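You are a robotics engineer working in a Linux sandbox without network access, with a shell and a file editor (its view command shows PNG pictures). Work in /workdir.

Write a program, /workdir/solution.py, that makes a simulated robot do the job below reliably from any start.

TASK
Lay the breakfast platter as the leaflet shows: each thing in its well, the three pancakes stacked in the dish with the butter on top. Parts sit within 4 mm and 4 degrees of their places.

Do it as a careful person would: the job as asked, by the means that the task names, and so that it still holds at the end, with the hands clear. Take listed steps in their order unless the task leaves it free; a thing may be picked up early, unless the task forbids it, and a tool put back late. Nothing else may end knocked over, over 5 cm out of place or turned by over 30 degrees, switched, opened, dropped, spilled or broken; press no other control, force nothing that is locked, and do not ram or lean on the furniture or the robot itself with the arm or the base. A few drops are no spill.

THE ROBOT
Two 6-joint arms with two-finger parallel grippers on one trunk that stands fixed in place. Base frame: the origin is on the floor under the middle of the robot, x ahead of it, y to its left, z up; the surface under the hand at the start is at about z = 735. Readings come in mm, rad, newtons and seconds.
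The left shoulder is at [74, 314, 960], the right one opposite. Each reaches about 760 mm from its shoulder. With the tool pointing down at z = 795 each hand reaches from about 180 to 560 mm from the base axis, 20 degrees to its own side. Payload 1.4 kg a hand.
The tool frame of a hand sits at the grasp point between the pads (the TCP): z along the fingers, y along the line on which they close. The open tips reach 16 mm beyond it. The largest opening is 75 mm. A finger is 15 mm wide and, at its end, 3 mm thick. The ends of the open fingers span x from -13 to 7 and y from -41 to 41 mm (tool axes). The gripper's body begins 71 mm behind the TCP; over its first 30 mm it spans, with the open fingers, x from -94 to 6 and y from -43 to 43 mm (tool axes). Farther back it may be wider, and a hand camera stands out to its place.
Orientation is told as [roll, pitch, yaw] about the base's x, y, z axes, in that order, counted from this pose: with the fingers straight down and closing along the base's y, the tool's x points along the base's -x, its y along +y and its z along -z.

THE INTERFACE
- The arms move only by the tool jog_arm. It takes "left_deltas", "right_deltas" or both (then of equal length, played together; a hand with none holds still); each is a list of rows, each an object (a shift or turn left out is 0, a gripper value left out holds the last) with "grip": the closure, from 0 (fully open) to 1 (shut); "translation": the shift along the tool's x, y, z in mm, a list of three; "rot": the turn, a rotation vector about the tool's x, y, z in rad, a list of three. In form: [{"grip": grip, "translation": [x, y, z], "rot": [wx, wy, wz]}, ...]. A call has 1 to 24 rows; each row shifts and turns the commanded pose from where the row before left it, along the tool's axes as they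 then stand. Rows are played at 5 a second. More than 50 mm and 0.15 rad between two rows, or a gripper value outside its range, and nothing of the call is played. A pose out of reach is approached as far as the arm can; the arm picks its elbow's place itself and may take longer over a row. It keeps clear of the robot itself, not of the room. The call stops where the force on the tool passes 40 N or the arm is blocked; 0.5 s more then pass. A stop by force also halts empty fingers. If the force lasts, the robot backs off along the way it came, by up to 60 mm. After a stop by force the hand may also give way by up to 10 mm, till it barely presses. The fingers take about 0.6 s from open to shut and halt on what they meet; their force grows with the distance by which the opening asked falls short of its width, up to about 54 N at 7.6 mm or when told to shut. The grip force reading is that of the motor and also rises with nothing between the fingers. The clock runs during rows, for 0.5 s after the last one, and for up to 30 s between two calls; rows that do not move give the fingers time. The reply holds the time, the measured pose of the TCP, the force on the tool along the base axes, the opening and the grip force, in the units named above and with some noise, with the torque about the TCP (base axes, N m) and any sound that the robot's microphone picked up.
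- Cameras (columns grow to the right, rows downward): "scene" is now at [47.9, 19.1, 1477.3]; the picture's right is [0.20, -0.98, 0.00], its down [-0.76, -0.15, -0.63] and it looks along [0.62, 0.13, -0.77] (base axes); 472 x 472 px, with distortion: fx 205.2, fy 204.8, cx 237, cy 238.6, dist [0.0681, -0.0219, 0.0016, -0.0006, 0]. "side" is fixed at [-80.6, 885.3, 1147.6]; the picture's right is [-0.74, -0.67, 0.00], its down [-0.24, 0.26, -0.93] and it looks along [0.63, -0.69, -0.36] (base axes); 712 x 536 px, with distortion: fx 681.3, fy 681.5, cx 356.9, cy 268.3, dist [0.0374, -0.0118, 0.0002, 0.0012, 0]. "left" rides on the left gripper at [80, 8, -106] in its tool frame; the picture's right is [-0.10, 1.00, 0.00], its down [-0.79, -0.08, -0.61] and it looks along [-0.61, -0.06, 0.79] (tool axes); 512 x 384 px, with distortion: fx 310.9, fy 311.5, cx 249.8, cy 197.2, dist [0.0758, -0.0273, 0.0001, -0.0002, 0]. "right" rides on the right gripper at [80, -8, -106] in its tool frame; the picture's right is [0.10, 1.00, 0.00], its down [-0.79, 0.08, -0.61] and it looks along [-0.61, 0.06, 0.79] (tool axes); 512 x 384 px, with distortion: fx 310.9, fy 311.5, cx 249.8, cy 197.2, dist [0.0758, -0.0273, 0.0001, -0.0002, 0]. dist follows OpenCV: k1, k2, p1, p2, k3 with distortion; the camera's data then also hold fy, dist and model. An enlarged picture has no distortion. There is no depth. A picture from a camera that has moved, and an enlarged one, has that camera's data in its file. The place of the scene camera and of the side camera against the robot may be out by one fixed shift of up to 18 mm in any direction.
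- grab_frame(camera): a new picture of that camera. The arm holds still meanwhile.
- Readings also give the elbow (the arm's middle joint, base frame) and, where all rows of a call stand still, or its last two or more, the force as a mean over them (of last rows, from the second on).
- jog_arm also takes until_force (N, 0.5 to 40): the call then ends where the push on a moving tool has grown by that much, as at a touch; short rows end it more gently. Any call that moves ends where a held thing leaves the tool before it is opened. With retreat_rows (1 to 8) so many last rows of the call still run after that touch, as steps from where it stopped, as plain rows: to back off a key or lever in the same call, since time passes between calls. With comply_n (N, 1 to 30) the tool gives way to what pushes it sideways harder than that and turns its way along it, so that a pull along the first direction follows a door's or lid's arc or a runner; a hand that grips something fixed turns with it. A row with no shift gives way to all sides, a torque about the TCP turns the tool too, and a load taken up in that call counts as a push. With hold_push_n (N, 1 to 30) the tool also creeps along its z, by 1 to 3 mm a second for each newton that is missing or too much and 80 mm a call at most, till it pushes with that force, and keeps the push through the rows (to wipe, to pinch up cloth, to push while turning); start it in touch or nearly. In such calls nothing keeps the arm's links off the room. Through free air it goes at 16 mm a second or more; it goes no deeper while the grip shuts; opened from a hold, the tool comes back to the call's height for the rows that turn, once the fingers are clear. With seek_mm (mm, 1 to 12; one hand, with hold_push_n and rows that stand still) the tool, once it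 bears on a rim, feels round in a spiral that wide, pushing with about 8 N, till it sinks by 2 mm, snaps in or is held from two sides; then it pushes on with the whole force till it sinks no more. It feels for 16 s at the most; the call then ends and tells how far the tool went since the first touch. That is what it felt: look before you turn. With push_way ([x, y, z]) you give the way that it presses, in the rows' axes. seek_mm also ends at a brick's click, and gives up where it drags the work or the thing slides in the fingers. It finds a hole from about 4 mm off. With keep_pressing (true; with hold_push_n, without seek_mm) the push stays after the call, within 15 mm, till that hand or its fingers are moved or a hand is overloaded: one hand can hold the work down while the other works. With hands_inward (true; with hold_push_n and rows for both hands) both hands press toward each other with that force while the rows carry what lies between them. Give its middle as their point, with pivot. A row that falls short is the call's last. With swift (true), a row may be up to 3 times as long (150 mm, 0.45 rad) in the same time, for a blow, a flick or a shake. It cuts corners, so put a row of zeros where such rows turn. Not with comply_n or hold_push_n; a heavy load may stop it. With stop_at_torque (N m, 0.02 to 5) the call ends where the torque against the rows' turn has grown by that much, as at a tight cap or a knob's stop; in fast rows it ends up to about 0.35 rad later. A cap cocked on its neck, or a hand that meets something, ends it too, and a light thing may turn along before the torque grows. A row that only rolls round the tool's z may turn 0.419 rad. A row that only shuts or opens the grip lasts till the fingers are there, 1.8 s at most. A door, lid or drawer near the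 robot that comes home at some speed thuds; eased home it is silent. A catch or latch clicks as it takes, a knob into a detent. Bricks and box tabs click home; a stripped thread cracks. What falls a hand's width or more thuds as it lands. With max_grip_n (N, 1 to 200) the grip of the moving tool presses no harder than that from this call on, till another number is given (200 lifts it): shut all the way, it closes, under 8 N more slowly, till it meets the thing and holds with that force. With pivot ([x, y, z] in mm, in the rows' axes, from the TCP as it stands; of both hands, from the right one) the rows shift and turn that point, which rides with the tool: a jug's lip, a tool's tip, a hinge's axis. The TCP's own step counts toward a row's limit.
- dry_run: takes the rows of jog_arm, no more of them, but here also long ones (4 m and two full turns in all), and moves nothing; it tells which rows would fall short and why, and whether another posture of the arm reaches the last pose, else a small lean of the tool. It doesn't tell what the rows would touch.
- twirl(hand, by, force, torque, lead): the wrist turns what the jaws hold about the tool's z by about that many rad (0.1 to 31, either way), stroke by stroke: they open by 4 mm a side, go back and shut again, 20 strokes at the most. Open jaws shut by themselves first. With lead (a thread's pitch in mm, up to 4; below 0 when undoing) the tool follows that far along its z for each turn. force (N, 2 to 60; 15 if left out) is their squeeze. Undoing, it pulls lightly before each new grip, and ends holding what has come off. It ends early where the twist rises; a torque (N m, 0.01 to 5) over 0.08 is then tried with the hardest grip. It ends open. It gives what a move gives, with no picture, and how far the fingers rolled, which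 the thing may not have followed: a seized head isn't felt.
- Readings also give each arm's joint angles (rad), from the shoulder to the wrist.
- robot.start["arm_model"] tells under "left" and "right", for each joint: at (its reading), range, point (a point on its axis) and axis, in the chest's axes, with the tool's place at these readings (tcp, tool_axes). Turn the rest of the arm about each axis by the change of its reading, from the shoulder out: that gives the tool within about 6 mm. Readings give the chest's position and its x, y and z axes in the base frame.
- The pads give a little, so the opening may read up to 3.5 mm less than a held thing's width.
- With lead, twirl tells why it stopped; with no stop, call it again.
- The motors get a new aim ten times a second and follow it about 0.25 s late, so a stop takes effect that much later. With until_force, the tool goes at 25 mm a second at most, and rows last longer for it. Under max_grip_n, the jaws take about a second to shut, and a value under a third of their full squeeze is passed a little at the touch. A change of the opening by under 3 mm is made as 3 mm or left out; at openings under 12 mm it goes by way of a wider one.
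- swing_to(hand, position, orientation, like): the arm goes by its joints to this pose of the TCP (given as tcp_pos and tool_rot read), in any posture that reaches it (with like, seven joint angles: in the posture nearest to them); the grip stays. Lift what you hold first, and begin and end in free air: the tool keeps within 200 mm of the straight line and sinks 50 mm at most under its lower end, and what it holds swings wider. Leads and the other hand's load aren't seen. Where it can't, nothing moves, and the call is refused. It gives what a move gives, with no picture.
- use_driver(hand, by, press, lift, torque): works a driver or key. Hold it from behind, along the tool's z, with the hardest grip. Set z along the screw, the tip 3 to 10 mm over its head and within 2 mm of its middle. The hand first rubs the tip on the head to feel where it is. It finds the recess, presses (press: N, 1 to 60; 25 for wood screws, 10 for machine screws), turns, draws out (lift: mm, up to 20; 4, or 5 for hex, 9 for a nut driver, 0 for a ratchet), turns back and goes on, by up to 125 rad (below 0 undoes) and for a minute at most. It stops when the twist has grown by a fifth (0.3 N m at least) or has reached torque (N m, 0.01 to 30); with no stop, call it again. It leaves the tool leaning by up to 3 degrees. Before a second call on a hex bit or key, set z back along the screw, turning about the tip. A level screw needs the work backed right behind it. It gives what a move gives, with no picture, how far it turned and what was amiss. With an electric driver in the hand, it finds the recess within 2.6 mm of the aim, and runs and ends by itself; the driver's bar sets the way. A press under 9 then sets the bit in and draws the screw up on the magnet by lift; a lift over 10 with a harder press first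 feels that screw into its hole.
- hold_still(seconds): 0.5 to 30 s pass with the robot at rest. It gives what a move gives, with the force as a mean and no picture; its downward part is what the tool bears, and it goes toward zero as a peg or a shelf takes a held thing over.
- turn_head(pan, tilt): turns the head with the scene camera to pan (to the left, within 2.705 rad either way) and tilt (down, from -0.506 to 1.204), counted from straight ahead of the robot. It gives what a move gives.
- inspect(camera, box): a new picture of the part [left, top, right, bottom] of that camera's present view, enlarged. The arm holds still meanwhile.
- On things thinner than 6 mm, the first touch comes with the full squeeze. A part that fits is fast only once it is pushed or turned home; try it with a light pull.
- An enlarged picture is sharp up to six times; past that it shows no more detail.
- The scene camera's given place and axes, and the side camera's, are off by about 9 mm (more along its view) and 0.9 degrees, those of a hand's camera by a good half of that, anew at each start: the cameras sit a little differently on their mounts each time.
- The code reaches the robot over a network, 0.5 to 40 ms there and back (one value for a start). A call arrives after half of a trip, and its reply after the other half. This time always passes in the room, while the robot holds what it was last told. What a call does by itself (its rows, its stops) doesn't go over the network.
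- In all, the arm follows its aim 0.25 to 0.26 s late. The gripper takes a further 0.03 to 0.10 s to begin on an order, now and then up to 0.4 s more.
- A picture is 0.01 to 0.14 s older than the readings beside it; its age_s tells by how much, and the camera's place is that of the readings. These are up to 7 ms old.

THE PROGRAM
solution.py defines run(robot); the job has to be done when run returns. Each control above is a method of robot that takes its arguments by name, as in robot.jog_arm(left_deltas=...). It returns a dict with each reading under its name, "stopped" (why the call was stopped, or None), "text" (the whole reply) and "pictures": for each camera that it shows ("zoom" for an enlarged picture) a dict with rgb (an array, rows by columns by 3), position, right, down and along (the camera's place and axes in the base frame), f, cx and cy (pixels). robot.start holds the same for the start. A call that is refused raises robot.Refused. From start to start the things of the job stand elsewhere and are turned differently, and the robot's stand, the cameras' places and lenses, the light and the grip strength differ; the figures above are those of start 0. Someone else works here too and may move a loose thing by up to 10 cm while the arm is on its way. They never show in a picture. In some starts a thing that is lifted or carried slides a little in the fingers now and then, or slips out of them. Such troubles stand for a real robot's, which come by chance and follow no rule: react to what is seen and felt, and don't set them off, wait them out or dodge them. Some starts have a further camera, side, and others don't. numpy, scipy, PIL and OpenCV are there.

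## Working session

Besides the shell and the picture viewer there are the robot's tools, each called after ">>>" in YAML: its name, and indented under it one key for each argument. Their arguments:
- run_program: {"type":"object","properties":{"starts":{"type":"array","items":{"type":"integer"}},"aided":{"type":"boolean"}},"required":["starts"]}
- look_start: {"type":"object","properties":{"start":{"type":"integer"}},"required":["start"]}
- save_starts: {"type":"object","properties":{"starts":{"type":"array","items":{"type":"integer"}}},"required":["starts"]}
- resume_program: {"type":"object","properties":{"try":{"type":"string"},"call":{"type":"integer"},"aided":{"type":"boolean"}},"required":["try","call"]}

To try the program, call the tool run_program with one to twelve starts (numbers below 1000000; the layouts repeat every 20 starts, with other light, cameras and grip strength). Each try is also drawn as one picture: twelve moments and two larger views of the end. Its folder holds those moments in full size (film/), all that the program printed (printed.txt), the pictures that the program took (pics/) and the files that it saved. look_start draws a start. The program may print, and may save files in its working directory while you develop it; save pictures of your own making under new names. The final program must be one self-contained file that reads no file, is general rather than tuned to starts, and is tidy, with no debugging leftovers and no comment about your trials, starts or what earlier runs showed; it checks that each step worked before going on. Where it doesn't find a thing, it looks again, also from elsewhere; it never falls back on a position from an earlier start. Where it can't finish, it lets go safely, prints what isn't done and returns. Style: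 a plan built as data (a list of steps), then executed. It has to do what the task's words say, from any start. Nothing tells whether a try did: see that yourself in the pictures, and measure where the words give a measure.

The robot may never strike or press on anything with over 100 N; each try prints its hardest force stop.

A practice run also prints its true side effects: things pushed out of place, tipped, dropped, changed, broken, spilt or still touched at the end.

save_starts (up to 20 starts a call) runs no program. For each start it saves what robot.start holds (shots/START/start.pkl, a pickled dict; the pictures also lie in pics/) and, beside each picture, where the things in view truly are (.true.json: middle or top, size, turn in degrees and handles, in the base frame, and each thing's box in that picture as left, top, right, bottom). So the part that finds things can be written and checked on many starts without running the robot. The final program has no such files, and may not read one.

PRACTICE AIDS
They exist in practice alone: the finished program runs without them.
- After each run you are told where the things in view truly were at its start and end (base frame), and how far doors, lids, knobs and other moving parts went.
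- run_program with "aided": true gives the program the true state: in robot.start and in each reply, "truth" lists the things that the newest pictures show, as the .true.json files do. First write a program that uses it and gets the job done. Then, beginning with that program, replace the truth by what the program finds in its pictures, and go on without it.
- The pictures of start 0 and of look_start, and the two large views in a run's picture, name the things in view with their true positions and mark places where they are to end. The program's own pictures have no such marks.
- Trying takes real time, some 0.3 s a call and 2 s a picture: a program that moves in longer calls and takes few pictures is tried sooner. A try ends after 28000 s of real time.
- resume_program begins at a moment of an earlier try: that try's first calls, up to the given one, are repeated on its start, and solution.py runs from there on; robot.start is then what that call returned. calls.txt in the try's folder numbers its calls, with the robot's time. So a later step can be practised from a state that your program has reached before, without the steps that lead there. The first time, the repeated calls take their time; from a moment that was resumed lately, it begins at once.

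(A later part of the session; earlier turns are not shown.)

```bash
cd /workdir/dev/src; cat g_world.py
```

```text
# ---------------------------------------------------------------- the table and what lies on it

CELL = 2.
GRID_CENTRE, GRID_HALF = np.array([480., 0.]), np.array([420., 860.])
GRID = np.dstack(np.meshgrid(*(c + np.arange(-h, h + 1, CELL) for c, h in zip(GRID_CENTRE, GRID_HALF)), indexing='ij'))
RING_ON_BOARD = (117, -80, 7)
SHAPES['slab'] = Shape(bar(-100, 155, 880, 0, 60, ''))     # the plate on which the arms stand
SLAB_CENTRE = np.array([0., 0., 835.])


def cells(points):
    """Flat indices into a height map."""
    ij = np.clip(((points[..., :2] - GRID[0, 0]) / CELL + .5).astype(np.int32), 0, np.array(GRID.shape[:2], np.int32) - 1)
    return ij[..., 0] * GRID.shape[1] + ij[..., 1]


def disc(radius):
    n = int(round(radius / CELL))
    return (np.hypot(*np.mgrid[-n:n + 1, -n:n + 1]) <= n + .3).astype(np.uint8)


def grid_in(T):
    return (GRID - T[:2, 3]) @ rot_z(heading(T))[:2, :2]


def beyond_rectangle(points, half, corner):
    """How far points lie outside a rectangle with round corners; negative inside."""
    over = np.abs(points) - half + corner
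    return np.linalg.norm(np.maximum(over, 0), axis=-1) + np.minimum(over.max(-1), 0) - corner


def raise_to(heights, points):
    np.maximum.at(heights.reshape(-1), cells(points), points[:, 2])


def likeness(tone, colour):
    """How well tones, taken against the wood's, agree with a colour: 0 to 1."""
    mean, spread = np.array(COLOURS[colour], np.float32)
    return 1 / (1 + (((tone - mean) / spread) ** 2).sum(-1) / 6) ** 3


def wood_tone(view, platter):
    uv = view.project(apply(platter, np.insert(np.mgrid[-100:101:8., -165:166:8.].reshape(2, -1).T, 2, 0, axis=1)))
    tone = sample(view.tone, uv)
    return np.median(tone[view.contains(uv) & wooden(tone)], 0)


@dataclass(eq=False)
class Thing:
    kind: str
    pose: np.ndarray = None     # None while it is lost
    seat: np.ndarray = None     # its place in the platter's frame
    views: list = field(default_factory=list)       # pictures of it where it now lies
    last_seen: np.ndarray = None
    mirages: list = field(default_factory=list)     # where the head's camera seemed to show it, but it was not

    @property
    def shape(self):
        return SHAPES[self.kind]

    def lose(self):
        self.last_seen, self.pose, self.views = self.pose[:3, 3], None, []

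    def triangles(self):
        return apply(self.pose, self.shape.vertices)[self.shape.faces]

    def points(self):
        return apply(self.pose, np.vstack([self.shape.points, self.shape.vertices]))


class World:
    """Everything seen so far, in a frame in which the platter is level."""

    def __init__(self, platter):
        self.platter, self.boards, self.fixtures, self.things = platter, [], [], []
        self.slab = Thing('slab', pose(p=SLAB_CENTRE))
        self.failures = []                                              # hands and tool poses at which a move went wrong
        self.wood = {}                                                  # the wood's tone in each camera
        self.leaflet = np.zeros(GRID.shape[:2], np.float32)             # heights
        self.clutter = np.zeros(GRID.shape[:2], bool)                   # where something unknown may stand
        self.level()

    def level(self):
        """Rebuild the height map of the table, the boards and the platter."""
        ground = np.full(GRID.shape[:2], TABLE, np.float32)
        for board in self.boards:
            ground[beyond_rectangle(grid_in(board), BOARD_HALF, 15) < 0] = BOARD_TOP
        local = grid_in(self.platter)
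        ground[beyond_rectangle(local, PLATTER_HALF, 20) < 0] = PLATTER_TOP
        for x, y, r in ROUND_WELLS.values():
            ground[np.linalg.norm(local - (x, y), axis=-1) < r] = PLATTER_TOP - WELL_DEPTH
        for x, y, a, b in SLOTS.values():
            ground[(np.abs(local - (x, y)) < (a, b)).all(-1)] = PLATTER_TOP - WELL_DEPTH
        for fixture in self.fixtures:
            raise_to(ground, fixture.points())
        self.ground, self.sunken = ground, (beyond_rectangle(local, PLATTER_HALF, 20) < -3).reshape(-1)
        front = np.mean([board[0, 3] - BOARD_HALF[0] for board in self.boards] or [self.platter[0, 3] - 170])
        self.on_table = (GRID[..., 0] > max(front, 190)).reshape(-1)

    def others(self, thing=None):
        return [other for other in self.things if other is not thing and other.pose is not None]

    def heights(self, without=None):
        heights = self.ground.copy()
        for other in self.others(without):
            raise_to(heights, other.points())
        return cv2.morphologyEx(heights, cv2.MORPH_CLOSE, np.ones((2, 2), np.uint8))

    def hiding(self, eye, centre, radius, without=None):
        """The triangles of whatever may stand between an eye and a ball."""
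        way = unit(centre - eye)
        near = [other for other in self.others(without)
                if np.linalg.norm(np.cross(other.pose[:3, 3] - eye, way)) < radius + other.shape.radius]
        return [other.triangles() for other in near + [self.slab]]

    def tones(self, view, uv=None):
        return (view.tone if uv is None else sample(view.tone, uv)) - self.wood[view.camera]

    def find_boards(self, view):
        tone, covered, _ = plan_view(view, self.tones(view), BOARD_TOP, GRID_CENTRE, GRID_HALF, CELL)
        evidence = (likeness(tone, 'green') - likeness(tone, 'wood')) * covered
        self.boards = []
        for side in (1, -1):
            best, n = (0,), 105
            for yaw in np.arange(-12, 12.1, 1.) * DEG:
                local = np.mgrid[-n:n + 1, -n:n + 1].transpose(1, 2, 0) * CELL @ rot_z(yaw)[:2, :2]
                beyond = (np.abs(local) - BOARD_HALF).max(-1)
                template = (np.clip(-beyond, -1, 1) * (beyond < 16)).astype(np.float32)
                score = cv2.filter2D(evidence, -1, template) * (side * grid_in(self.platter)[..., 1] > 200)
                if score.max() > best[0]:
                    best = (score.max(), pose(rot_z(yaw), (*GRID.reshape(-1, 2)[score.argmax()], BOARD_TOP)))
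            if best[0] > 4000:
                self.boards.append(best[1])
                if side > 0:
                    self.fixtures = [Thing('ring', best[1] @ pose(p=RING_ON_BOARD))]
        self.level()

    def find_leaflet(self, view):
        """The leaflet leans back from its lower edge, which is where paper begins behind the platter."""
        tone, covered, points = plan_view(view, self.tones(view), TABLE, self.platter[:2, 3] + (290, 0), (170, 340), CELL)
        paper = ((tone[..., 1] > -.08) & (tone[..., 2] < -.26) & covered).astype(np.uint8)
        paper = cv2.morphologyEx(paper, cv2.MORPH_OPEN, np.ones((2, 9), np.uint8))
        front = points[paper.argmax(0), np.arange(paper.shape[1]), :2][paper.any(0)]
        best = (60, None)
        for yaw in np.arange(-30, 30.1, .5) * DEG:
            local = front @ rot_z(yaw)[:2, :2]
            agree = np.abs(local[:, :1] - local[:, 0]) < 2.5
            row = agree[agree.sum(1).argmax()] if len(front) else agree
            if row.sum() > best[0]:
                best = (row.sum(), pose(rot_z(yaw), (*front[row].mean(0), TABLE)))
        edge = best[1] if best[1] is not None else self.platter @ pose(p=(170, 0, 0))
        local = grid_in(edge)
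        within = (local[..., 0] > -2) & (np.abs(local[..., 1]) < 240)
        self.leaflet = np.where(within, TABLE + np.minimum(8 + 1.5 * local[..., 0], 270), 0).astype(np.float32)
        self.leaflet_edge = edge

    def find_clutter(self, view):
        """Mark sharp outlines that belong to nothing known."""
        tone, covered, _ = plan_view(view, self.tones(view), TABLE, GRID_CENTRE, GRID_HALF, CELL)
        steep = np.linalg.norm(np.stack(np.gradient(tone, axis=(0, 1)), -1) * CONTRAST[:, None], axis=-2)
        odd = ((steep * (.6, 1)).max(-1) > .07) | (likeness(tone, 'wood') < .03) | ~covered
        known = (self.ground > TABLE).astype(np.uint8)
        for thing in self.others():
            known.reshape(-1)[cells(view.on_plane(view.project(thing.points()), TABLE))] = 1
        odd &= (cv2.dilate(known, disc(18)) == 0) & (GRID[..., 0] > 260) & (np.abs(grid_in(self.platter)[..., 1]) > 340)
        odd &= cv2.erode(self.on_table.reshape(odd.shape).astype(np.uint8), disc(20)) > 0
        self.clutter = cv2.morphologyEx(odd.astype(np.uint8), cv2.MORPH_CLOSE, disc(16)) > 0

    # -- measuring things

    def resting(self, thing):
        """A prior that makes a thing touch what is under it, and lie flat where that is flat."""
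        heights = self.heights(thing)
        floor, bumps = cv2.erode(heights, disc(4)).reshape(-1), cv2.dilate(heights, disc(2)).reshape(-1)

        def prior(T):
            points = apply(T, thing.shape.points[:1500])
            under = cells(points)
            gap = np.clip(0, (points[:, 2] - bumps[under]).min(), (points[:, 2] - floor[under]).min())
            firm = 1 / (1.2 + (points[:, 2] - floor[under]).min() - (points[:, 2] - bumps[under]).min())
            up = T[2, :3]
            faces = np.vstack([np.eye(3), -np.eye(3)]) if thing.kind in BOXES else np.array([UP, -UP, unit(up * (1, 1, 0))])
            lean = np.cross(T[:3, :3] @ faces[(faces @ up).argmax()], UP)
            flat = bumps[under].max() - floor[under].min() < 1 and np.linalg.norm(lean) < .35
            stiff = 0 if thing.kind == 'egg' else 1 / DEG if flat else .2 / DEG if thing.kind in RIVALS else .04 / DEG
            return np.diag([0, 0, firm, stiff, stiff, 0]), np.r_[0, 0, -gap * firm, stiff * lean]
        return prior

    def seated(self, thing):
        """A prior that gives a thing the height and the attitude that it has in its place."""
        seat = self.platter @ thing.seat
        stiff = 0 if thing.kind == 'egg' else 5 / DEG

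        def prior(T):
            lean = np.cross(T[:3, :3] @ seat[2, :3], UP)
            return np.diag([0, 0, 2, stiff, stiff, 0]), np.r_[0, 0, 2 * (seat - T)[2, 3], stiff * lean]
        return prior

    def near_seat(self, thing, T):
        return thing.seat is not None and np.linalg.norm((self.platter @ thing.seat - T)[:3, 3]) < 15

    def mark_wells(self, view):
        """Keep the rims of the wells and slots from being taken for the outlines of things."""
        view.taken = np.zeros(view.rgb.shape[:2], np.uint8)
        for rim in RIMS:
            rim = apply(self.platter, rim)
            uv = view.project(rim)
            width = int(2 + 1.2 / view.mm_per_pixel(rim).mean())
            for a, b in zip(uv, np.roll(uv, 1, 0)):
                if view.contains(np.array([a, b]), -60).all():
                    cv2.line(view.taken, *(tuple(int(round(x)) for x in end) for end in (a, b)), 1, width)

    def fit(self, thing, T, views, reaches, prior, shape=None, fussy=1.):
        """Fit a thing's outline, and grade it by outline and colours; `fussy` tells how much the colours count."""
        shape = shape or thing.shape
        hiding = {view: view.blockers + self.hiding(view.pose[:3, 3], T[:3, 3], shape.radius, thing) for view in views}

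        def edges_of(T, view):
            points, along, share = outline(shape, T, view, hiding[view])
            shown = (points[:, 2] > PLATTER_TOP) | ~self.sunken[cells(points)]
            if len(points):
                shown &= sample(view.taken, view.project(points)) == 0
            return points[shown], along[shown], share, None
        fit = fit_edges(T, views, edges_of, reaches, prior)
        points, colours = apply(fit.pose, shape.points[:400]), shape.colours[shape.point_face[:400]]
        grades = []
        for view, match in zip(views, fit.match):
            seen = view.sees(points, hiding[view] + [apply(fit.pose, shape.vertices)[shape.faces]])
            tone = self.tones(view, view.project(points))
            likes = [likeness(tone[seen & (colours == c)], c) for c in set(colours)]
            weights = [min(len(like), 4 if c == 'steel' else 12) for c, like in zip(set(colours), likes)]
            colour = sum(w * like.mean() for w, like in zip(weights, likes) if w) / max(sum(weights), 1)
            grades.append(match * min(1., colour / fussy / (.45 if view.camera == 'scene' else .22)))
        fit.grade = float(np.dot(grades, fit.sight) / max(sum(fit.sight), .3))
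        return fit

    def unexplained(self, view, without=None):
        """The pixels that show the table's working area, less the things known there."""
        small = np.dstack(np.meshgrid(*(np.arange(0, n, 4.) for n in view.size)))
        spots = view.on_plane(small, PLATTER_TOP + 5)
        local = np.abs(apply(inverse(self.platter), spots) - (60, 0, 0))
        inside = (local[..., 0] < 270) & (local[..., 1] < 600) & (self.leaflet.reshape(-1)[cells(spots)] < TABLE + 60)
        inside[inside] = view.sees(spots[inside], view.blockers + [self.slab.triangles()])
        mask = cv2.resize(inside.astype(np.uint8), tuple(view.size), interpolation=cv2.INTER_NEAREST)
        for other in self.others(without):
            uv = view.project(apply(other.pose, other.shape.vertices))
            if view.contains(uv).any():
                cv2.fillConvexPoly(mask, cv2.convexHull(uv.astype(np.int32)), 0)
        return mask

    def candidates(self, thing, view, near=None, count=7):
        """Spots on the table where the picture suggests this thing."""
        tone, colour = self.tones(view), LOOKS[thing.kind][0]
        like = likeness(tone, colour)
        if colour != 'shell':
            like /= like + likeness(tone, 'wood') + likeness(tone, 'green') + .1
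        like *= self.unexplained(view, thing)
        z = BOARD_TOP + min(thing.shape.height / 2, 20)
        score, covered, points = plan_view(view, like, z, GRID_CENTRE, GRID_HALF, 2 * CELL)
        blur = {'dish': 28, 'lid': 4, 'butter': 6, 'fork': 8, 'spoon': 8}.get(thing.kind, 11)
        score = cv2.GaussianBlur(score * covered, (0, 0), blur / (2 * CELL))
        if near is not None:
            score *= np.linalg.norm(points[..., :2] - near[:2], axis=-1) < 160
        if thing.kind == 'egg':
            score[score < .3] = 0
            score[score > 0] *= roundness(view, points[score > 0], 23)
        peaks = np.flatnonzero((score == cv2.dilate(score, disc(8))) & (score > .2 * score.max()) & (score > .02))
        return points.reshape(-1, 3)[peaks[np.argsort(-score.reshape(-1)[peaks])[:count]]]

    def guesses(self, thing, view, spot, attitudes, count=3):
        """The poses near a spot at which the thing's colours and outline roughly agree with the picture."""
        shape, eye = thing.shape, view.pose[:3, 3]
        floor = cv2.erode(self.heights(thing), disc(6)).reshape(-1)
        frame = aligning(UP, unit(spot - eye))
        play, distance = int(6 + shape.radius / 4) * 2, np.linalg.norm(spot - eye)
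        n = int(shape.radius * 1.6 + play)
        patch = spot + np.insert(np.mgrid[-n:n + 1, -n:n + 1].transpose(1, 2, 0), 2, 0, axis=-1) @ frame.T
        tone = self.tones(view, view.project(patch))
        slope_a, slope_b = np.gradient(tone * CONTRAST, axis=(0, 1))
        energy = (slope_a ** 2 + slope_b ** 2).sum(-1)
        doubled = np.dstack([(slope_a ** 2 - slope_b ** 2).sum(-1), 2 * (slope_a * slope_b).sum(-1)]) / (energy + .002)[..., None]
        doubled = cv2.GaussianBlur(doubled, (0, 0), 1.5).reshape(-1, 2)
        names = sorted(set(shape.colours))
        likes = np.array([cv2.GaussianBlur(likeness(tone, c), (0, 0), 1).ravel() for c in names])
        steps = np.mgrid[-play:play + 1:2, -play:play + 1:2].reshape(2, -1).T
        own, colours = shape.points[:260], shape.colours[shape.point_face[:260]]

        def to_patch(points):
            d = (points - eye) @ frame
            return d[:, :2] / d[:, 2:] * distance

        def indices(points):
            ij = np.clip(np.round(to_patch(points)).astype(int) + n + steps[:, None], 0, 2 * n)
            return ij[..., 0] * (2 * n + 1) + ij[..., 1]

        def settle(T, through):
            """T slid along a camera ray until it rests."""
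            for _ in range(2):
                points = apply(T, own)
                T = shifted(T, -through / through[2] * (points[:, 2] - floor[cells(points)]).min())
            return T

        found = []
        for R in attitudes:
            key = own[(colours == LOOKS[thing.kind][0]) & (shape.normals[shape.point_face[:260]] @ R.T @ frame[:, 2] < 0)]
            T = settle(pose(R, spot - R @ (key.mean(0) if len(key) else np.zeros(3))), frame[:, 2])
            seen = view.sees(apply(T, own), [apply(T, shape.vertices)[shape.faces]])
            points, along, _ = outline(shape, T, view, count=70)
            if seen.sum() < 10 or len(points) < 10:
                continue
            angle = 2 * np.arctan2(*(to_patch(points + along) - to_patch(points)).T[::-1])
            edge = -(doubled[indices(points)] * np.c_[np.cos(angle), np.sin(angle)]).sum(-1).mean(1)
            score = 2 * edge + likes[np.searchsorted(names, colours[seen]), indices(apply(T, own[seen]))].mean(1)
            step = frame[:, :2] @ steps[score.argmax()] * np.linalg.norm(T[:3, 3] - eye) / distance
            found.append((score.max(), settle(shifted(T, step), frame[:, 2])))
        return [T for _, T in sorted(found, key=lambda pair: -pair[0])[:count]]

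    def possible(self, thing, T, view):
        """Whether a thing can have a pose: not within the leaflet, nor where it was sought in vain."""
        points = apply(T, thing.shape.points[:200])
        under = cells(points)
        in_leaflet = (self.leaflet.reshape(-1)[under] > points[:, 2] + 10) & (self.ground.reshape(-1)[under] == TABLE)
        mirage = view.camera == 'scene' and any(np.linalg.norm(place - T[:3, 3]) < 11 for place in thing.mirages)
        return in_leaflet.mean() < .3 and not mirage

    def search(self, thing, view, near=None):
        """The best fit of a lost thing anywhere in a picture, or near a point; None if there is none."""
        best, merit, prior, reaches = None, -np.inf, self.resting(thing), (4, 3, 2, 1.5, 1)
        spots = self.candidates(thing, view, near)
        for attitudes, handicap in zip(LOOKS[thing.kind][1:], (0, .2)):
            for spot in spots:
                for T in self.guesses(thing, view, spot, attitudes):
                    fit = self.fit(thing, T, [view], reaches, prior)
                    if thing.kind in RIVALS and fit.grade > .4:
                        if self.fit(thing, fit.pose, [view], reaches[2:], prior, SHAPES[RIVALS[thing.kind]]).grade > fit.grade:
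                            continue
                    if fit.merit - handicap > merit and self.possible(thing, fit.pose, view):
                        best, merit = fit, fit.merit - handicap
                if best and best.grade > SURE:
                    break
            if best and best.grade > LIKELY:
                break
        return best

    def locate(self, thing, view):
        """The best fit where a thing is thought to be; failing that, leaning there; failing that, nearby."""
        T, prior, reaches = thing.pose, self.resting(thing), (6, 4, 3, 2, 1.5, 1)
        fit = self.fit(thing, T, [view], reaches, prior, fussy=.4)
        if self.near_seat(thing, T):
            fit = best_of([fit, self.fit_seated(thing, T, [view])])
        if fit.grade < LIKELY:
            foot = T[:3, 3] - thing.shape.height / 2 * UP
            leaning = [twisted(T, np.r_[2 * UP, turn_of(R)], foot) for R in tilts((9, 6))]
            fit = best_of([fit] + [self.fit(thing, T, [view], reaches, prior, fussy=.4) for T in leaning])
        other = self.search(thing, view, T[:3, 3]) if fit.grade < LIKELY else None
        return other if other is not None and other.grade > FOUND and other.merit > fit.merit + .1 else fit

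    def fit_seated(self, thing, T, views):
        """The best fit of a thing that sits properly in its place, if not quite in the middle of it."""
        seat = self.platter @ thing.seat
        upright = pose(aligning(T[:3, :3] @ seat[2, :3], UP) @ T[:3, :3] if thing.kind != 'egg' else T[:3, :3])
        starts = (shifted(upright, seat[:3, 3]), shifted(upright, np.r_[T[:2, 3], seat[2, 3]]))
        return best_of(self.fit(thing, start, views, (3, 2, 1.5, 1, 1), self.seated(thing), fussy=.4) for start in starts)

    def refine(self, thing, T, views):
        """The best fit to several pictures among the poses that look much like T."""
        fit = partial(self.fit, thing, views=views, prior=self.resting(thing), fussy=1. if thing.pose is None else .4)
        if thing.kind == 'cup':
            T = fit(T, reaches=(3, 2, 1.5), shape=SHAPES['bare cup']).pose
            T = max(T @ pose(rot_z(around(60))), key=lambda T: self.handle_evidence(thing, T, views))
        starts = [T @ pose(R) for R in FLAT + LOOKALIKES.get(thing.kind, [])]
        rough = sorted((fit(start, reaches=(5, 3, 2)) for start in starts), key=lambda fit: -fit.merit)
        best = best_of(fit(start.pose, reaches=(2, 1.5, 1, 1)) for start in rough[:3])
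        best.pose = usual_way_up(thing.kind, best.pose)
        if self.near_seat(thing, best.pose):
            seated = self.fit_seated(thing, best.pose, views)
            log('  free', best); log('  seat', seated)
            best = seated if seated.merit > best.merit - .14 else best
        return best

    def confirms(self, thing, view):
        """Whether a picture shows a thing just where it is thought to be, or hides that spot."""
        fit = self.fit(thing, thing.pose, [view], (4, 3, 2, 1.5, 1), lambda T: hold_level(T, thing.pose), fussy=.6)
        change = twist_between(thing.pose, fit.pose, thing.pose[:3, 3])
        log('confirm', thing, fit, change[:3], change[5] / DEG)
        still = np.linalg.norm(change[:3]) < 2.2 and abs(change[5]) * thing.shape.radius < 3
        return fit.sight[0] < .3 or (fit.grade > FOUND and still)

    def handle_evidence(self, cup, T, views):
        """Each bit of the handle's outline counts for this pose if the pictures show it, and against if not."""
        total = 0.
        for view in views:
            hiding = view.blockers + self.hiding(view.pose[:3, 3], T[:3, 3], cup.shape.radius, cup)
            points, along, _ = outline(cup.shape, T, view, hiding, 260)
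            handle = np.linalg.norm(apply(inverse(T), points)[:, :2], axis=1) > 31
            if handle.sum() > 1:
                _, offset, clear = find_edges(view, points[handle], along[handle], 1.5)
                blue = likeness(self.tones(view, view.project(points[handle])), 'blue')
                total += (clear * np.exp(-offset ** 2 / 3) * (.7 + .3 * (blue > .02)) - .35).sum()
        return total

    def move_platter(self, T):
        """Take over a new level pose of the platter; what stands on it goes along."""
        T = pose(rot_z(heading(T)), (*T[:2, 3], PLATTER_TOP))
        for thing in self.others():
            if self.on_platter(thing.pose):
                thing.pose, thing.views = T @ inverse(self.platter) @ thing.pose, []
        self.platter = T
        self.level()

    def on_platter(self, T, margin=0.):
        return beyond_rectangle(apply(inverse(self.platter), T[:3, 3])[:2], PLATTER_HALF, 20) < margin


RIVALS = {'fork': 'spoon', 'spoon': 'fork'}
SURE, LIKELY, FOUND = .88, .75, .5      # grades of a fit


def hold_level(T, goal):
    """Equations that let T slide and spin, but keep the height and the lean of a goal."""
    weights = np.array([.1, .1, 2, 2 / DEG, 2 / DEG, .2 / DEG])
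    return np.diag(weights), weights * twist_between(T, goal, T[:3, 3])


def usual_way_up(kind, T):
    """Of the poses that look the same, the one that is most like the thing's pose on the platter."""
    if kind == 'napkin':
        turns = [flip @ rot_z(a) for flip in (np.eye(3), rot_x(np.pi)) for a in around(360)]
        return T @ pose(max(turns, key=lambda R: (T[0, :3] @ R[:, 2]) - T[2, :3] @ R[:, 0]))
    return T @ pose(rot_x(np.pi)) if kind in ('pancake', 'butter') and T[2, 2] < 0 else T


def roundness(view, centres, radius):
    """How much of the outline of a ball at each of these centres shows in the picture."""
    scale = 1 / np.median(view.mm_per_pixel(centres)) if len(centres) else 1
    slope_v, slope_u = np.gradient(view.tone * CONTRAST, axis=(0, 1))
    energy = (slope_u ** 2 + slope_v ** 2).sum(-1)
    doubled = np.dstack([(slope_u ** 2 - slope_v ** 2).sum(-1), 2 * (slope_u * slope_v).sum(-1)]) / (energy + .0008 / scale ** 2)[..., None]
    doubled = cv2.GaussianBlur(doubled, (0, 0), 2 * scale)
    way = unit(centres - view.pose[:3, 3])
    first = unit(np.cross(way, (0, 1, 0)))
    a = around(24)[:, None]
    uv = view.project(centres[:, None] + radius * (np.cos(a) * first[:, None] + np.sin(a) * np.cross(way, first)[:, None]))
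    out = unit(uv - uv.mean(1, keepdims=True))
    weights = np.stack([out[..., 0] ** 2 - out[..., 1] ** 2, 2 * out[..., 0] * out[..., 1]], -1)
    parts = [(sample(doubled, uv[i:i + 30000]) * weights[i:i + 30000]).sum(-1).mean(1) for i in range(0, len(uv), 30000)]
    return np.maximum(np.concatenate(parts + [[]]), 0)
```

```bash
cd /workdir/dev/src; cat h_hand.py i_planner.py
```

```text
# ---------------------------------------------------------------- the hand's shape and its grasps

FULL_OPENING = 75.
# Sections through a finger, in tool axes: z, front edge x, back edge x, thickness.
FINGER = np.array([(16, 7, -6, 3), (6, 7.5, -14, 4.5), (-5, 8, -23, 6), (-15, 8.5, -32, 8), (-25, 9, -42, 12),
                   (-33, 9.5, -54, 15.5), (-41, 10, -68, 19), (-47, 10.5, -93, 22), (-62, 11, -94, 23)])
FINGER_POINTS = np.array([(x, y, z) for z, front, back, thick in FINGER
                          for x in np.linspace(back, front, int((front - back) / (7 + thick / 2)) + 2)
                          for y in ((0, thick) if z > 10 or x in (back, front) else (thick,))])
BODY_POINTS = np.array([(x, y, -66) for x in np.linspace(-96, 8, 6) for y in np.linspace(-43, 43, 5)]
                       + [(x, y, z) for x in (-100, 6) for y in (-43, -14, 14, 43) for z in (-82, -102)]
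                       + [(x, 0, -111) for x in (20, 40, 60)]
                       + [(x, y, z) for x, z in ((71, -113), (88, -99), (103, -117)) for y in (-20, 0, 20)], float)
OUTERMOST = np.vstack([BODY_POINTS[[0, 4, 25, 29]], BODY_POINTS[30:46], BODY_POINTS[-9:], [(0, 0, 0)]])
MOTOR_RADIUS = 42.


def finger_points(T, opening):
    """Points on the fingers, for any array of tool poses and openings."""
    half = np.asarray(opening)[..., None, None] / 2 * T[..., None, :3, 1]
    return np.concatenate([apply(T, FINGER_POINTS) + half, apply(T, FINGER_POINTS * (1, -1, 1)) - half], -2)


def motor_centres(hand, q, T):
    """The middles of the three wrist motors, for any array of joint angles and their tool poses."""
    azimuth, pitch = -SIDES[hand] * q[..., 0], q[..., 1:4].sum(-1, keepdims=True) - np.pi / 2
    radial = np.stack([np.cos(azimuth), np.sin(azimuth), 0 * azimuth], -1)
    wrist = T[..., :3, 3] - T[..., :3, :3] @ WRIST_TO_TCP
    return np.stack([wrist, wrist + 72 * (radial * np.sin(pitch) + UP * np.cos(pitch)),
                     wrist - 74 * (radial * np.cos(pitch) - UP * np.sin(pitch))], -2)


def trunk_gap(hand, q):
    """How far a hand at these joint readings stays from where the robot halts it for its own trunk's sake."""
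    T = forward(hand, q)
    points, motors = apply(T, OUTERMOST), motor_centres(hand, q, T)

    def from_slab(p):
        return np.linalg.norm(np.maximum(np.abs(p - (27, 0, 835)) - (128, 440, 30), 0), axis=-1).min(-1)

    def from_column(p):
        d = np.abs(p - shoulder(hand) + 30 * UP)
        return np.linalg.norm(np.maximum(d - 65 * UP, 0), axis=-1).min(-1)
    return np.minimum.reduce([from_slab(points) - 16, from_slab(motors) - 62, from_column(points) - 66, from_column(motors) - 130])


def hand_triangles(opening):
    """What hides things from the hand's own camera, slightly enlarged."""
    def skin(sections):
        rings = np.array([[(x0, y0, z), (x1, y0, z), (x1, y1, z), (x0, y1, z)] for z, x0, x1, y0, y1 in sections])
        a, b = rings[:-1], rings[1:]
        a2, b2 = np.roll(a, 1, 1), np.roll(b, 1, 1)
        return np.stack([a, a2, b, a2, b2, b], 2).reshape(-1, 3, 3)
    finger = skin([(z + 2, back - 1, front + 1, opening / 2 - 1 - z / 40, opening / 2 + thick + 2)
                   for z, front, back, thick in FINGER[[0, 3, 7, 8]]])
    faces = np.vstack([finger, finger * (1, -1, 1), skin([(z, -94, 10, -66, 66) for z in (-59, -100)])])
    return np.vstack([faces, faces[:, ::-1]])


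@dataclass
class Spot:
    """Where the pads meet a thing that stands as it is meant to; heights count from its bottom."""
    width: float
    height: float
    tips: float = 0.            # the least height of the fingertips
    x: float = 0.
    y: float = 0.
    yaw: float = 0.             # degrees
    lean: float = 0.            # degrees
    depth: float = 8.           # how far the tips reach past the spot
    cost: float = 0.
    pitches: range = range(-140, 141, 7)    # degrees about the line on which the fingers close


class Grasps:
    """The tool's poses in a thing's frame: [variant that the thing's symmetry makes equal, type of grasp]."""

    def __init__(self, kind, force, symmetry, spots, frame=np.eye(3)):
        bottom = (SHAPES[kind].vertices @ frame)[:, 2].min()
        poses, rows = [], []
        for spot in spots:
            for pitch in spot.pitches:
                R = rot_x(spot.lean * DEG) @ rot_z(spot.yaw * DEG) @ rot_y(pitch * DEG) @ DOWN
                drop = max(-R[2] @ (x, 0, spot.depth) for x in FINGER[0, 1:3])
                at = np.array([spot.x, spot.y, bottom + max(spot.height, spot.tips + drop)])
                poses.append(pose(frame) @ pose(R, at - (FINGER[0, 0] - spot.depth) * R[:, 2]))
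                rows.append((spot.width, spot.cost))
        self.poses = np.array([pose(rot_z(a)) for a in around(symmetry)])[:, None] @ np.array(poses)
        self.force, (self.width, self.cost) = force, np.array(rows).T


STEEP = range(-48, 49, 4)
CUTLERY_SPOTS = [Spot(19.2, tips + 3.5, tips, x, yaw=yaw, cost=cost + shallow, pitches=STEEP) for yaw in (0, 180)
                 for x, cost in ((3.5, .5), (-10, .1), (-25, 0), (-45, .5), (-67, 1)) for tips, shallow in ((5.5, 0), (7.5, 1))]
CUTLERY_SPOTS += [Spot(4.9, 7, 3, x, yaw=yaw, depth=4, cost=1, pitches=pitches)        # by the neck, where room is scarce
                  for yaw, x, pitches in ((0, 19.5, range(-28, 1, 4)), (180, 22, range(-28, -11, 4)))]
GRASPS = {kind: Grasps(kind, *rest) for kind, rest in {      # force, symmetry, spots
    'dish': (200, 36, [Spot(3.6, 20, 12.5, y=63.6, yaw=yaw, lean=-6, pitches=STEEP[::2]) for yaw in (0, 180)]),
    'pancake': (3, 36, [Spot(56, 13, 4), Spot(56, 17, 8, cost=.7)]),
    'butter': (3, 4, [Spot(22.2, 8, 3, pitches=STEEP), Spot(22.2, 12, 7, cost=1, pitches=STEEP),
                      Spot(22.2, 7.6, -20, depth=6, cost=2)]),
    'egg cup': (30, 36, [Spot(42, 35, depth=11)]),
    'egg': (10, 36, [Spot(42.6, 24), Spot(42.6, 24, depth=4, cost=1.5)]
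            + [Spot(54, 27, lean=lean, cost=2, pitches=range(1)) for lean in (-90, 90)]),
    'cruet': (30, 36, [Spot(41.6, 32), Spot(41.6, 42, cost=.5)]),
    'pot': (30, 36, [Spot(46, 20, 9), Spot(46, 30, cost=.5)]),
    'lid': (30, 36, [Spot(14.6, 22, 14)]),
    'cup': (30, 1, [Spot(58, 38, yaw=side + yaw, cost=abs(yaw) / 60) for side in (0, 180) for yaw in range(-30, 31, 10)]),
    'napkin': (12, 1, [Spot(32, 16, 8.5, x, yaw=yaw, cost=abs(x) / 45, pitches=STEEP) for yaw in (0, 180) for x in (0, -28, 28)],
               rot_y(-np.pi / 2)),
    'fork': (30, 1, CUTLERY_SPOTS),
    'spoon': (30, 1, CUTLERY_SPOTS),
}.items()}


# ---------------------------------------------------------------- planning

CLUTTER_TOP = TABLE + 125
MOVE_COST = 3.
# Spare opening, room around the fingers, whether unknown things count, and the cost of doing without.
CLEARANCES = ((4, 2, False, 2), (9, 2, False, 1), (9, 4, False, .8), (18, 4, False, .6), (18, 10, False, .4), (9, 2, True, 2.5))


class Room:
    """What a hand has to keep clear of."""

    def __init__(self, world, without=None):
        self.heights, self.failures = world.heights(without), world.failures

        def slab(margin):
            covered = (np.abs(grid_in(world.slab.pose)) < np.add((155, 440), margin)).all(-1)
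            return covered * np.float32(world.slab.pose[2, 3] + 30 + margin)
        self.solid = np.maximum.reduce([self.heights, world.leaflet, slab(4)])
        self.feared = np.maximum.reduce([self.solid, slab(14), world.clutter * np.float32(CLUTTER_TOP)])
        self.grown = {}

    def gap(self, points, margin, feared=False):
        """The least height of the points above anything within `margin` mm of them."""
        if (margin, feared) not in self.grown:
            self.grown[margin, feared] = cv2.dilate(self.feared if feared else self.solid, disc(margin)).reshape(-1)
        return (points[..., 2] - self.grown[margin, feared][cells(points)]).min(-1)

    def hand_gap(self, hand, q, T, opening, margin, feared=False):
        """The same for a whole hand; its body and wrist are given more room than its fingers."""
        return np.minimum.reduce([self.gap(finger_points(T, opening), margin, feared),
                                  self.gap(apply(T, BODY_POINTS), margin + 6, feared) - margin - 2,
                                  self.gap(motor_centres(hand, q, T), margin + 36, feared) - MOTOR_RADIUS - margin])


def posture(model, T):
    """Joint angles for tool poses, and a cost for lying near the arm's limits: infinite beyond them."""
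    q, spare = joints_for(model.hand, inverse(model.base()) @ T)
    slack = np.minimum(q - model.values[2] - JOINT_RANGE[0], JOINT_RANGE[1] - q + model.values[2]).min(-1)
    cost = np.maximum(45 - spare, 0) / 25 + np.maximum(.25 - slack, 0) * 6
    return q, np.where((spare > 4) & (slack > .08), cost, np.inf)


def strain(model, T, width, room):
    """How awkward it is to hold something of that width with the tool at each of the poses T."""
    q, cost = posture(model, T)
    tilt = np.arccos(np.clip(-T[..., 2, 2], -1, 1)) / DEG
    ok = np.isfinite(cost) & (tilt < 63) & (np.abs(T[..., 2, 1]) < .5)
    width = np.broadcast_to(width, cost.shape)
    ok[ok] = room.hand_gap(model.hand, q[ok], T[ok], width[ok] + 4, 0) > .8
    q, T, tilt, width = q[ok], T[ok], tilt[ok], width[ok]
    extra = (tilt / 40) ** 2 + (np.maximum(tilt - 35, 0) / 15) ** 2 + 5 * np.abs(T[:, 2, 1])
    for spare, margin, feared, price in CLEARANCES:
        extra += price * (room.hand_gap(model.hand, q, T, np.minimum(width + spare, FULL_OPENING), margin, feared) < .8)
    for hand, tool in room.failures:
        extra += 2.5 * (hand == model.hand) * (angle_between(tool, T) < .35) * (np.linalg.norm((T - tool)[:, :3, 3], axis=1) < 30)
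    gap = trunk_gap(model.hand, q - model.bend(q))
    cost[ok] += np.where(gap > 0, extra + np.maximum(20 - gap, 0) / 10, np.inf)
    return np.where(ok, cost, np.inf)


def way_out(T):
    """The steepest direction that leads straight out from between the fingers."""
    return unit(UP - T[2, 1] * T[:3, 1])


def levelled(T, depth=8.):
    """Tool poses turned about their pads until the fingers close on a level line."""
    y = unit(T[..., :3, 1] * (1, 1, 0))
    z = unit(T[..., :3, 2] - y * (y * T[..., :3, 2]).sum(-1, keepdims=True))
    level = T.copy()
    level[..., :3, :] = np.stack([np.cross(y, z), y, z, T[..., :3, 3] + depth * (T[..., :3, 2] - z)], -1)
    return level


LYING = spun([rot_y(np.pi / 2)], 12)
# How each kind may be put down on the way; upright if it is not listed.
RESTING_ATTITUDES = {'cup': spun(FLAT, 12), 'butter': spun(FLAT, 4, np.pi / 2), 'fork': spun(FLAT, 12), 'spoon': spun(FLAT, 12),
                     'napkin': LYING, 'cruet': FLAT + LYING, 'egg': spun([rot_y(1.85)], 12)}


def cradled(cup, world):
    """The poses in which an egg cup holds an egg that does not point up yet."""
    if cup.pose[2, 2] < .99 or not world.on_platter(cup.pose):
        return []
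    return [(pose(R, cup.pose[:3, 3] + (34.4 - 3 * R[2, 2] ** 2) * UP + 4.6 * R[:, 2]), 0.) for R in tilts((25, 8), (50, 12), (75, 12))]


def resting_places(world, thing, room, count=14):
    """Poses, well spread, at which a thing can be left for a moment; each with a cost."""
    shape, platter = thing.shape, world.platter
    high, low = cv2.dilate(room.feared, disc(8)).reshape(-1), cv2.erode(room.heights, disc(8)).reshape(-1)
    spots = apply(platter, np.insert(np.mgrid[-170:171:10, -400:401:10].reshape(2, -1).T, 2, 0, axis=1).astype(float))
    places = [place for cup in world.others() if thing.kind == 'egg' and cup.kind == 'egg cup' for place in cradled(cup, world)]
    for R in RESTING_ATTITUDES.get(thing.kind, FLAT):
        points = shape.points[:150] @ R.T
        lift = -(shape.vertices @ R[2]).min()
        under = cells(spots[:, None] + points)
        level = high[under].max(1)
        flat = (level - low[under].min(1) < .5) & (level < PLATTER_TOP + 1) & world.on_table[under].all(1)
        free = np.c_[spots[flat, :2], level[flat]]
        chosen = []
        if len(free):
            nearest = 60 + np.abs(free[:, 1] - platter[1, 3]).max() - np.abs(free[:, 1] - platter[1, 3])
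            while len(chosen) < count and nearest.max() > 30:
                chosen.append(free[nearest.argmax()])
                nearest = np.minimum(nearest, np.linalg.norm(free - chosen[-1], axis=1) * (1.3 - np.abs(free[:, 1] - platter[1, 3]) / 500))
        risk = 4. if thing.kind == 'egg' else .7 if thing.kind == 'cruet' and R[2, 2] < .5 else 0.
        places += [(pose(R, spot + lift * UP), risk) for spot in chosen]
    return places


@dataclass
class Move:
    """One pick and place: the hand, the tool's pose in the thing's frame, and where the thing is to go."""
    hand: str
    grasp: np.ndarray
    held: np.ndarray            # the thing's pose in the tool's frame once the fingers have shut
    width: float
    target: np.ndarray
    final: bool


def plan_move(world, models, thing, goal, ready=None):
    """The first move of the easiest way to the goal, or to any resting place if there is no goal.

    `ready` is a hand that hovers over the thing, with its tool's pose; grasps close to that are preferred.
    """
    room, table = Room(world, thing), GRASPS[thing.kind]

    def strains(tools, spare=0):
        return np.array([strain(models[hand], tools, table.width + spare, room) for hand in SIDES])

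    tools = thing.pose @ table.poses
    slant = np.abs(tools[..., 2, 1])
    pick = np.hstack([strains(tools, 3), strains(levelled(tools), 3 + 12 * slant) + np.where(slant < .6, 12 * slant, np.inf)])
    pick, tools = pick + table.cost, np.vstack([tools, levelled(tools)])
    if ready is not None:
        pick[list(SIDES).index(ready[0])] -= np.maximum(1.2 - 2 * angle_between(ready[1], tools), 0)
    places = [] if goal is None else [(goal, 0.)]
    put = np.array([1.3 * strains(T @ table.poses).min(1) for T, _ in places]).reshape((-1,) + pick[:, 0].shape)
    if goal is None or (pick.min(1) + put[0]).min() > MOVE_COST + 2:
        stops = resting_places(world, thing, room)
        there = np.array([strains(T @ table.poses, 3).min(1) + risk / 2 for T, risk in stops]).reshape((-1,) + put.shape[1:])
        onward = np.zeros(len(stops)) if goal is None else np.full(len(stops), np.inf)
        for _ in range(0 if goal is None else 3):
            best = np.concatenate([put, there + onward[:, None, None]]).min(0)
            onward = (there + table.cost + best).min((1, 2)) + MOVE_COST
        places, put = places + stops, np.concatenate([put, there + onward[:, None, None]])
    total = pick.min(1) + put
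    if not np.isfinite(total).any():
        raise Hopeless(f'no way to move the {thing.kind}')
    place, hand, grasp = np.unravel_index(total.argmin(), total.shape)
    variant, target = pick[hand, :, grasp].argmin(), places[place][0]
    move = Move(list(SIDES)[hand], inverse(thing.pose) @ tools[variant, grasp], inverse(table.poses[variant % len(table.poses), grasp]),
                table.width[grasp], target, target is goal)
    move.cost = total.min()
    return move


def viewpoints(model, room, target, distance, leans, margin=16):
    """Tool poses in free air from which the hand's camera sees a point ahead of the fingers; their joint angles; costs."""
    mount = model.mount()
    sight = mount[:3, :3] @ unit(np.array([0, -.27, 1]))
    upright = pose(aligning(DOWN @ sight, -UP) @ DOWN)
    upright[:3, 3] = distance * UP - upright[:3, :3] @ mount[:3, 3]
    T = np.array([pose(lean @ rot_z(roll), target) for lean in leans for roll in around(18)]) @ upright
    q, cost = posture(model, T)
    ok = np.isfinite(cost) & (T[:, 2, 2] < -.3)
    ok[ok] = room.hand_gap(model.hand, q[ok], T[ok], FULL_OPENING, margin, True) > margin
    ok[ok] = trunk_gap(model.hand, q[ok] - model.values[2]) > 15
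    return T[ok], q[ok], cost[ok]


def within_reach(model, T):
    """Tool poses drawn toward the shoulder, and turned at the wrist, as far as is needed to reach them."""
    base = model.base()
    for _ in range(3):
        lack = np.maximum(5 - joints_for(model.hand, inverse(base) @ T)[1], 0)
        wrist = T[..., :3, 3] - T[..., :3, :3] @ WRIST_TO_TCP
        T = shifted(T, unit((shoulder(model.hand) - wrist) * (1, 1, 0)) * lack[..., None])
    q = np.clip(joints_for(model.hand, inverse(base) @ T)[0], *(JOINT_RANGE + model.values[2] + [[.06], [-.06]]))
    return base @ forward(model.hand, q)


def crossing(model, start, end, level):
    """Tool poses from one pose to another; with `level`, such that a load turns about the vertical where it can."""
    hand, base, t = model.hand, model.base(), np.linspace(0, 1, 25)[:, None]
    q0, q1 = (joints_for(hand, inverse(base) @ T)[0] for T in (start, end))
    path = base @ forward(hand, q0 + t * (q1 - q0))
    change = end[:3, :3] @ start[:3, :3].T
    yaw = 2 * np.arctan2(change[1, 0] - change[0, 1], 1 + np.trace(change))
    for spin in sorted(yaw + np.array([-2, 0, 2]) * np.pi, key=abs) if level else ():
        rest, even = turn_of(rot_z(-spin) @ change), path.copy()
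        even[:, :3, :3] = [rot_z(spin * s) @ turn(rest * s) @ start[:3, :3] for s in t.ravel()]
        q, cost = posture(model, within_reach(model, even))
        if np.isfinite(cost[2:-2]).all() and np.abs(np.diff(q, axis=0)).max() < .5:
            return even
    return path


def arch(heights):
    """The lowest curve over these heights that does not sag anywhere."""
    i, j, k = np.ogrid[(slice(len(heights)),) * 3]
    chords = heights[i] + (heights[j] - heights[i]) * (k - i) / np.maximum(j - i, 1)
    return np.where((i <= k) & (k <= j), chords, -np.inf).max((0, 1))


def way_over(model, room, start, end, opening, load=None, margin=16):
    """Three legs of tool poses: up, across just above everything on the way, and down."""
    across = crossing(model, start, end, load is not None)
    for _ in range(2):
        q = joints_for(model.hand, inverse(model.base()) @ across)[0]
        gap = room.hand_gap(model.hand, q, across, opening, margin, True)
        if load is not None:
            gap = np.minimum(gap, room.gap(apply(across, load), margin, True))
        needed = across[:, 2, 3] + np.maximum(margin - gap, 0)
        across[:, 2, 3] = arch(needed)
        across = within_reach(model, across)
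    up, down = (within_reach(model, np.array([shifted(T, z * UP) for z in np.linspace(0, top[2, 3] - T[2, 3], 6)]))
                for T, top in ((start, across[0]), (end, across[-1])))
    return [up, across, down[::-1]]
```

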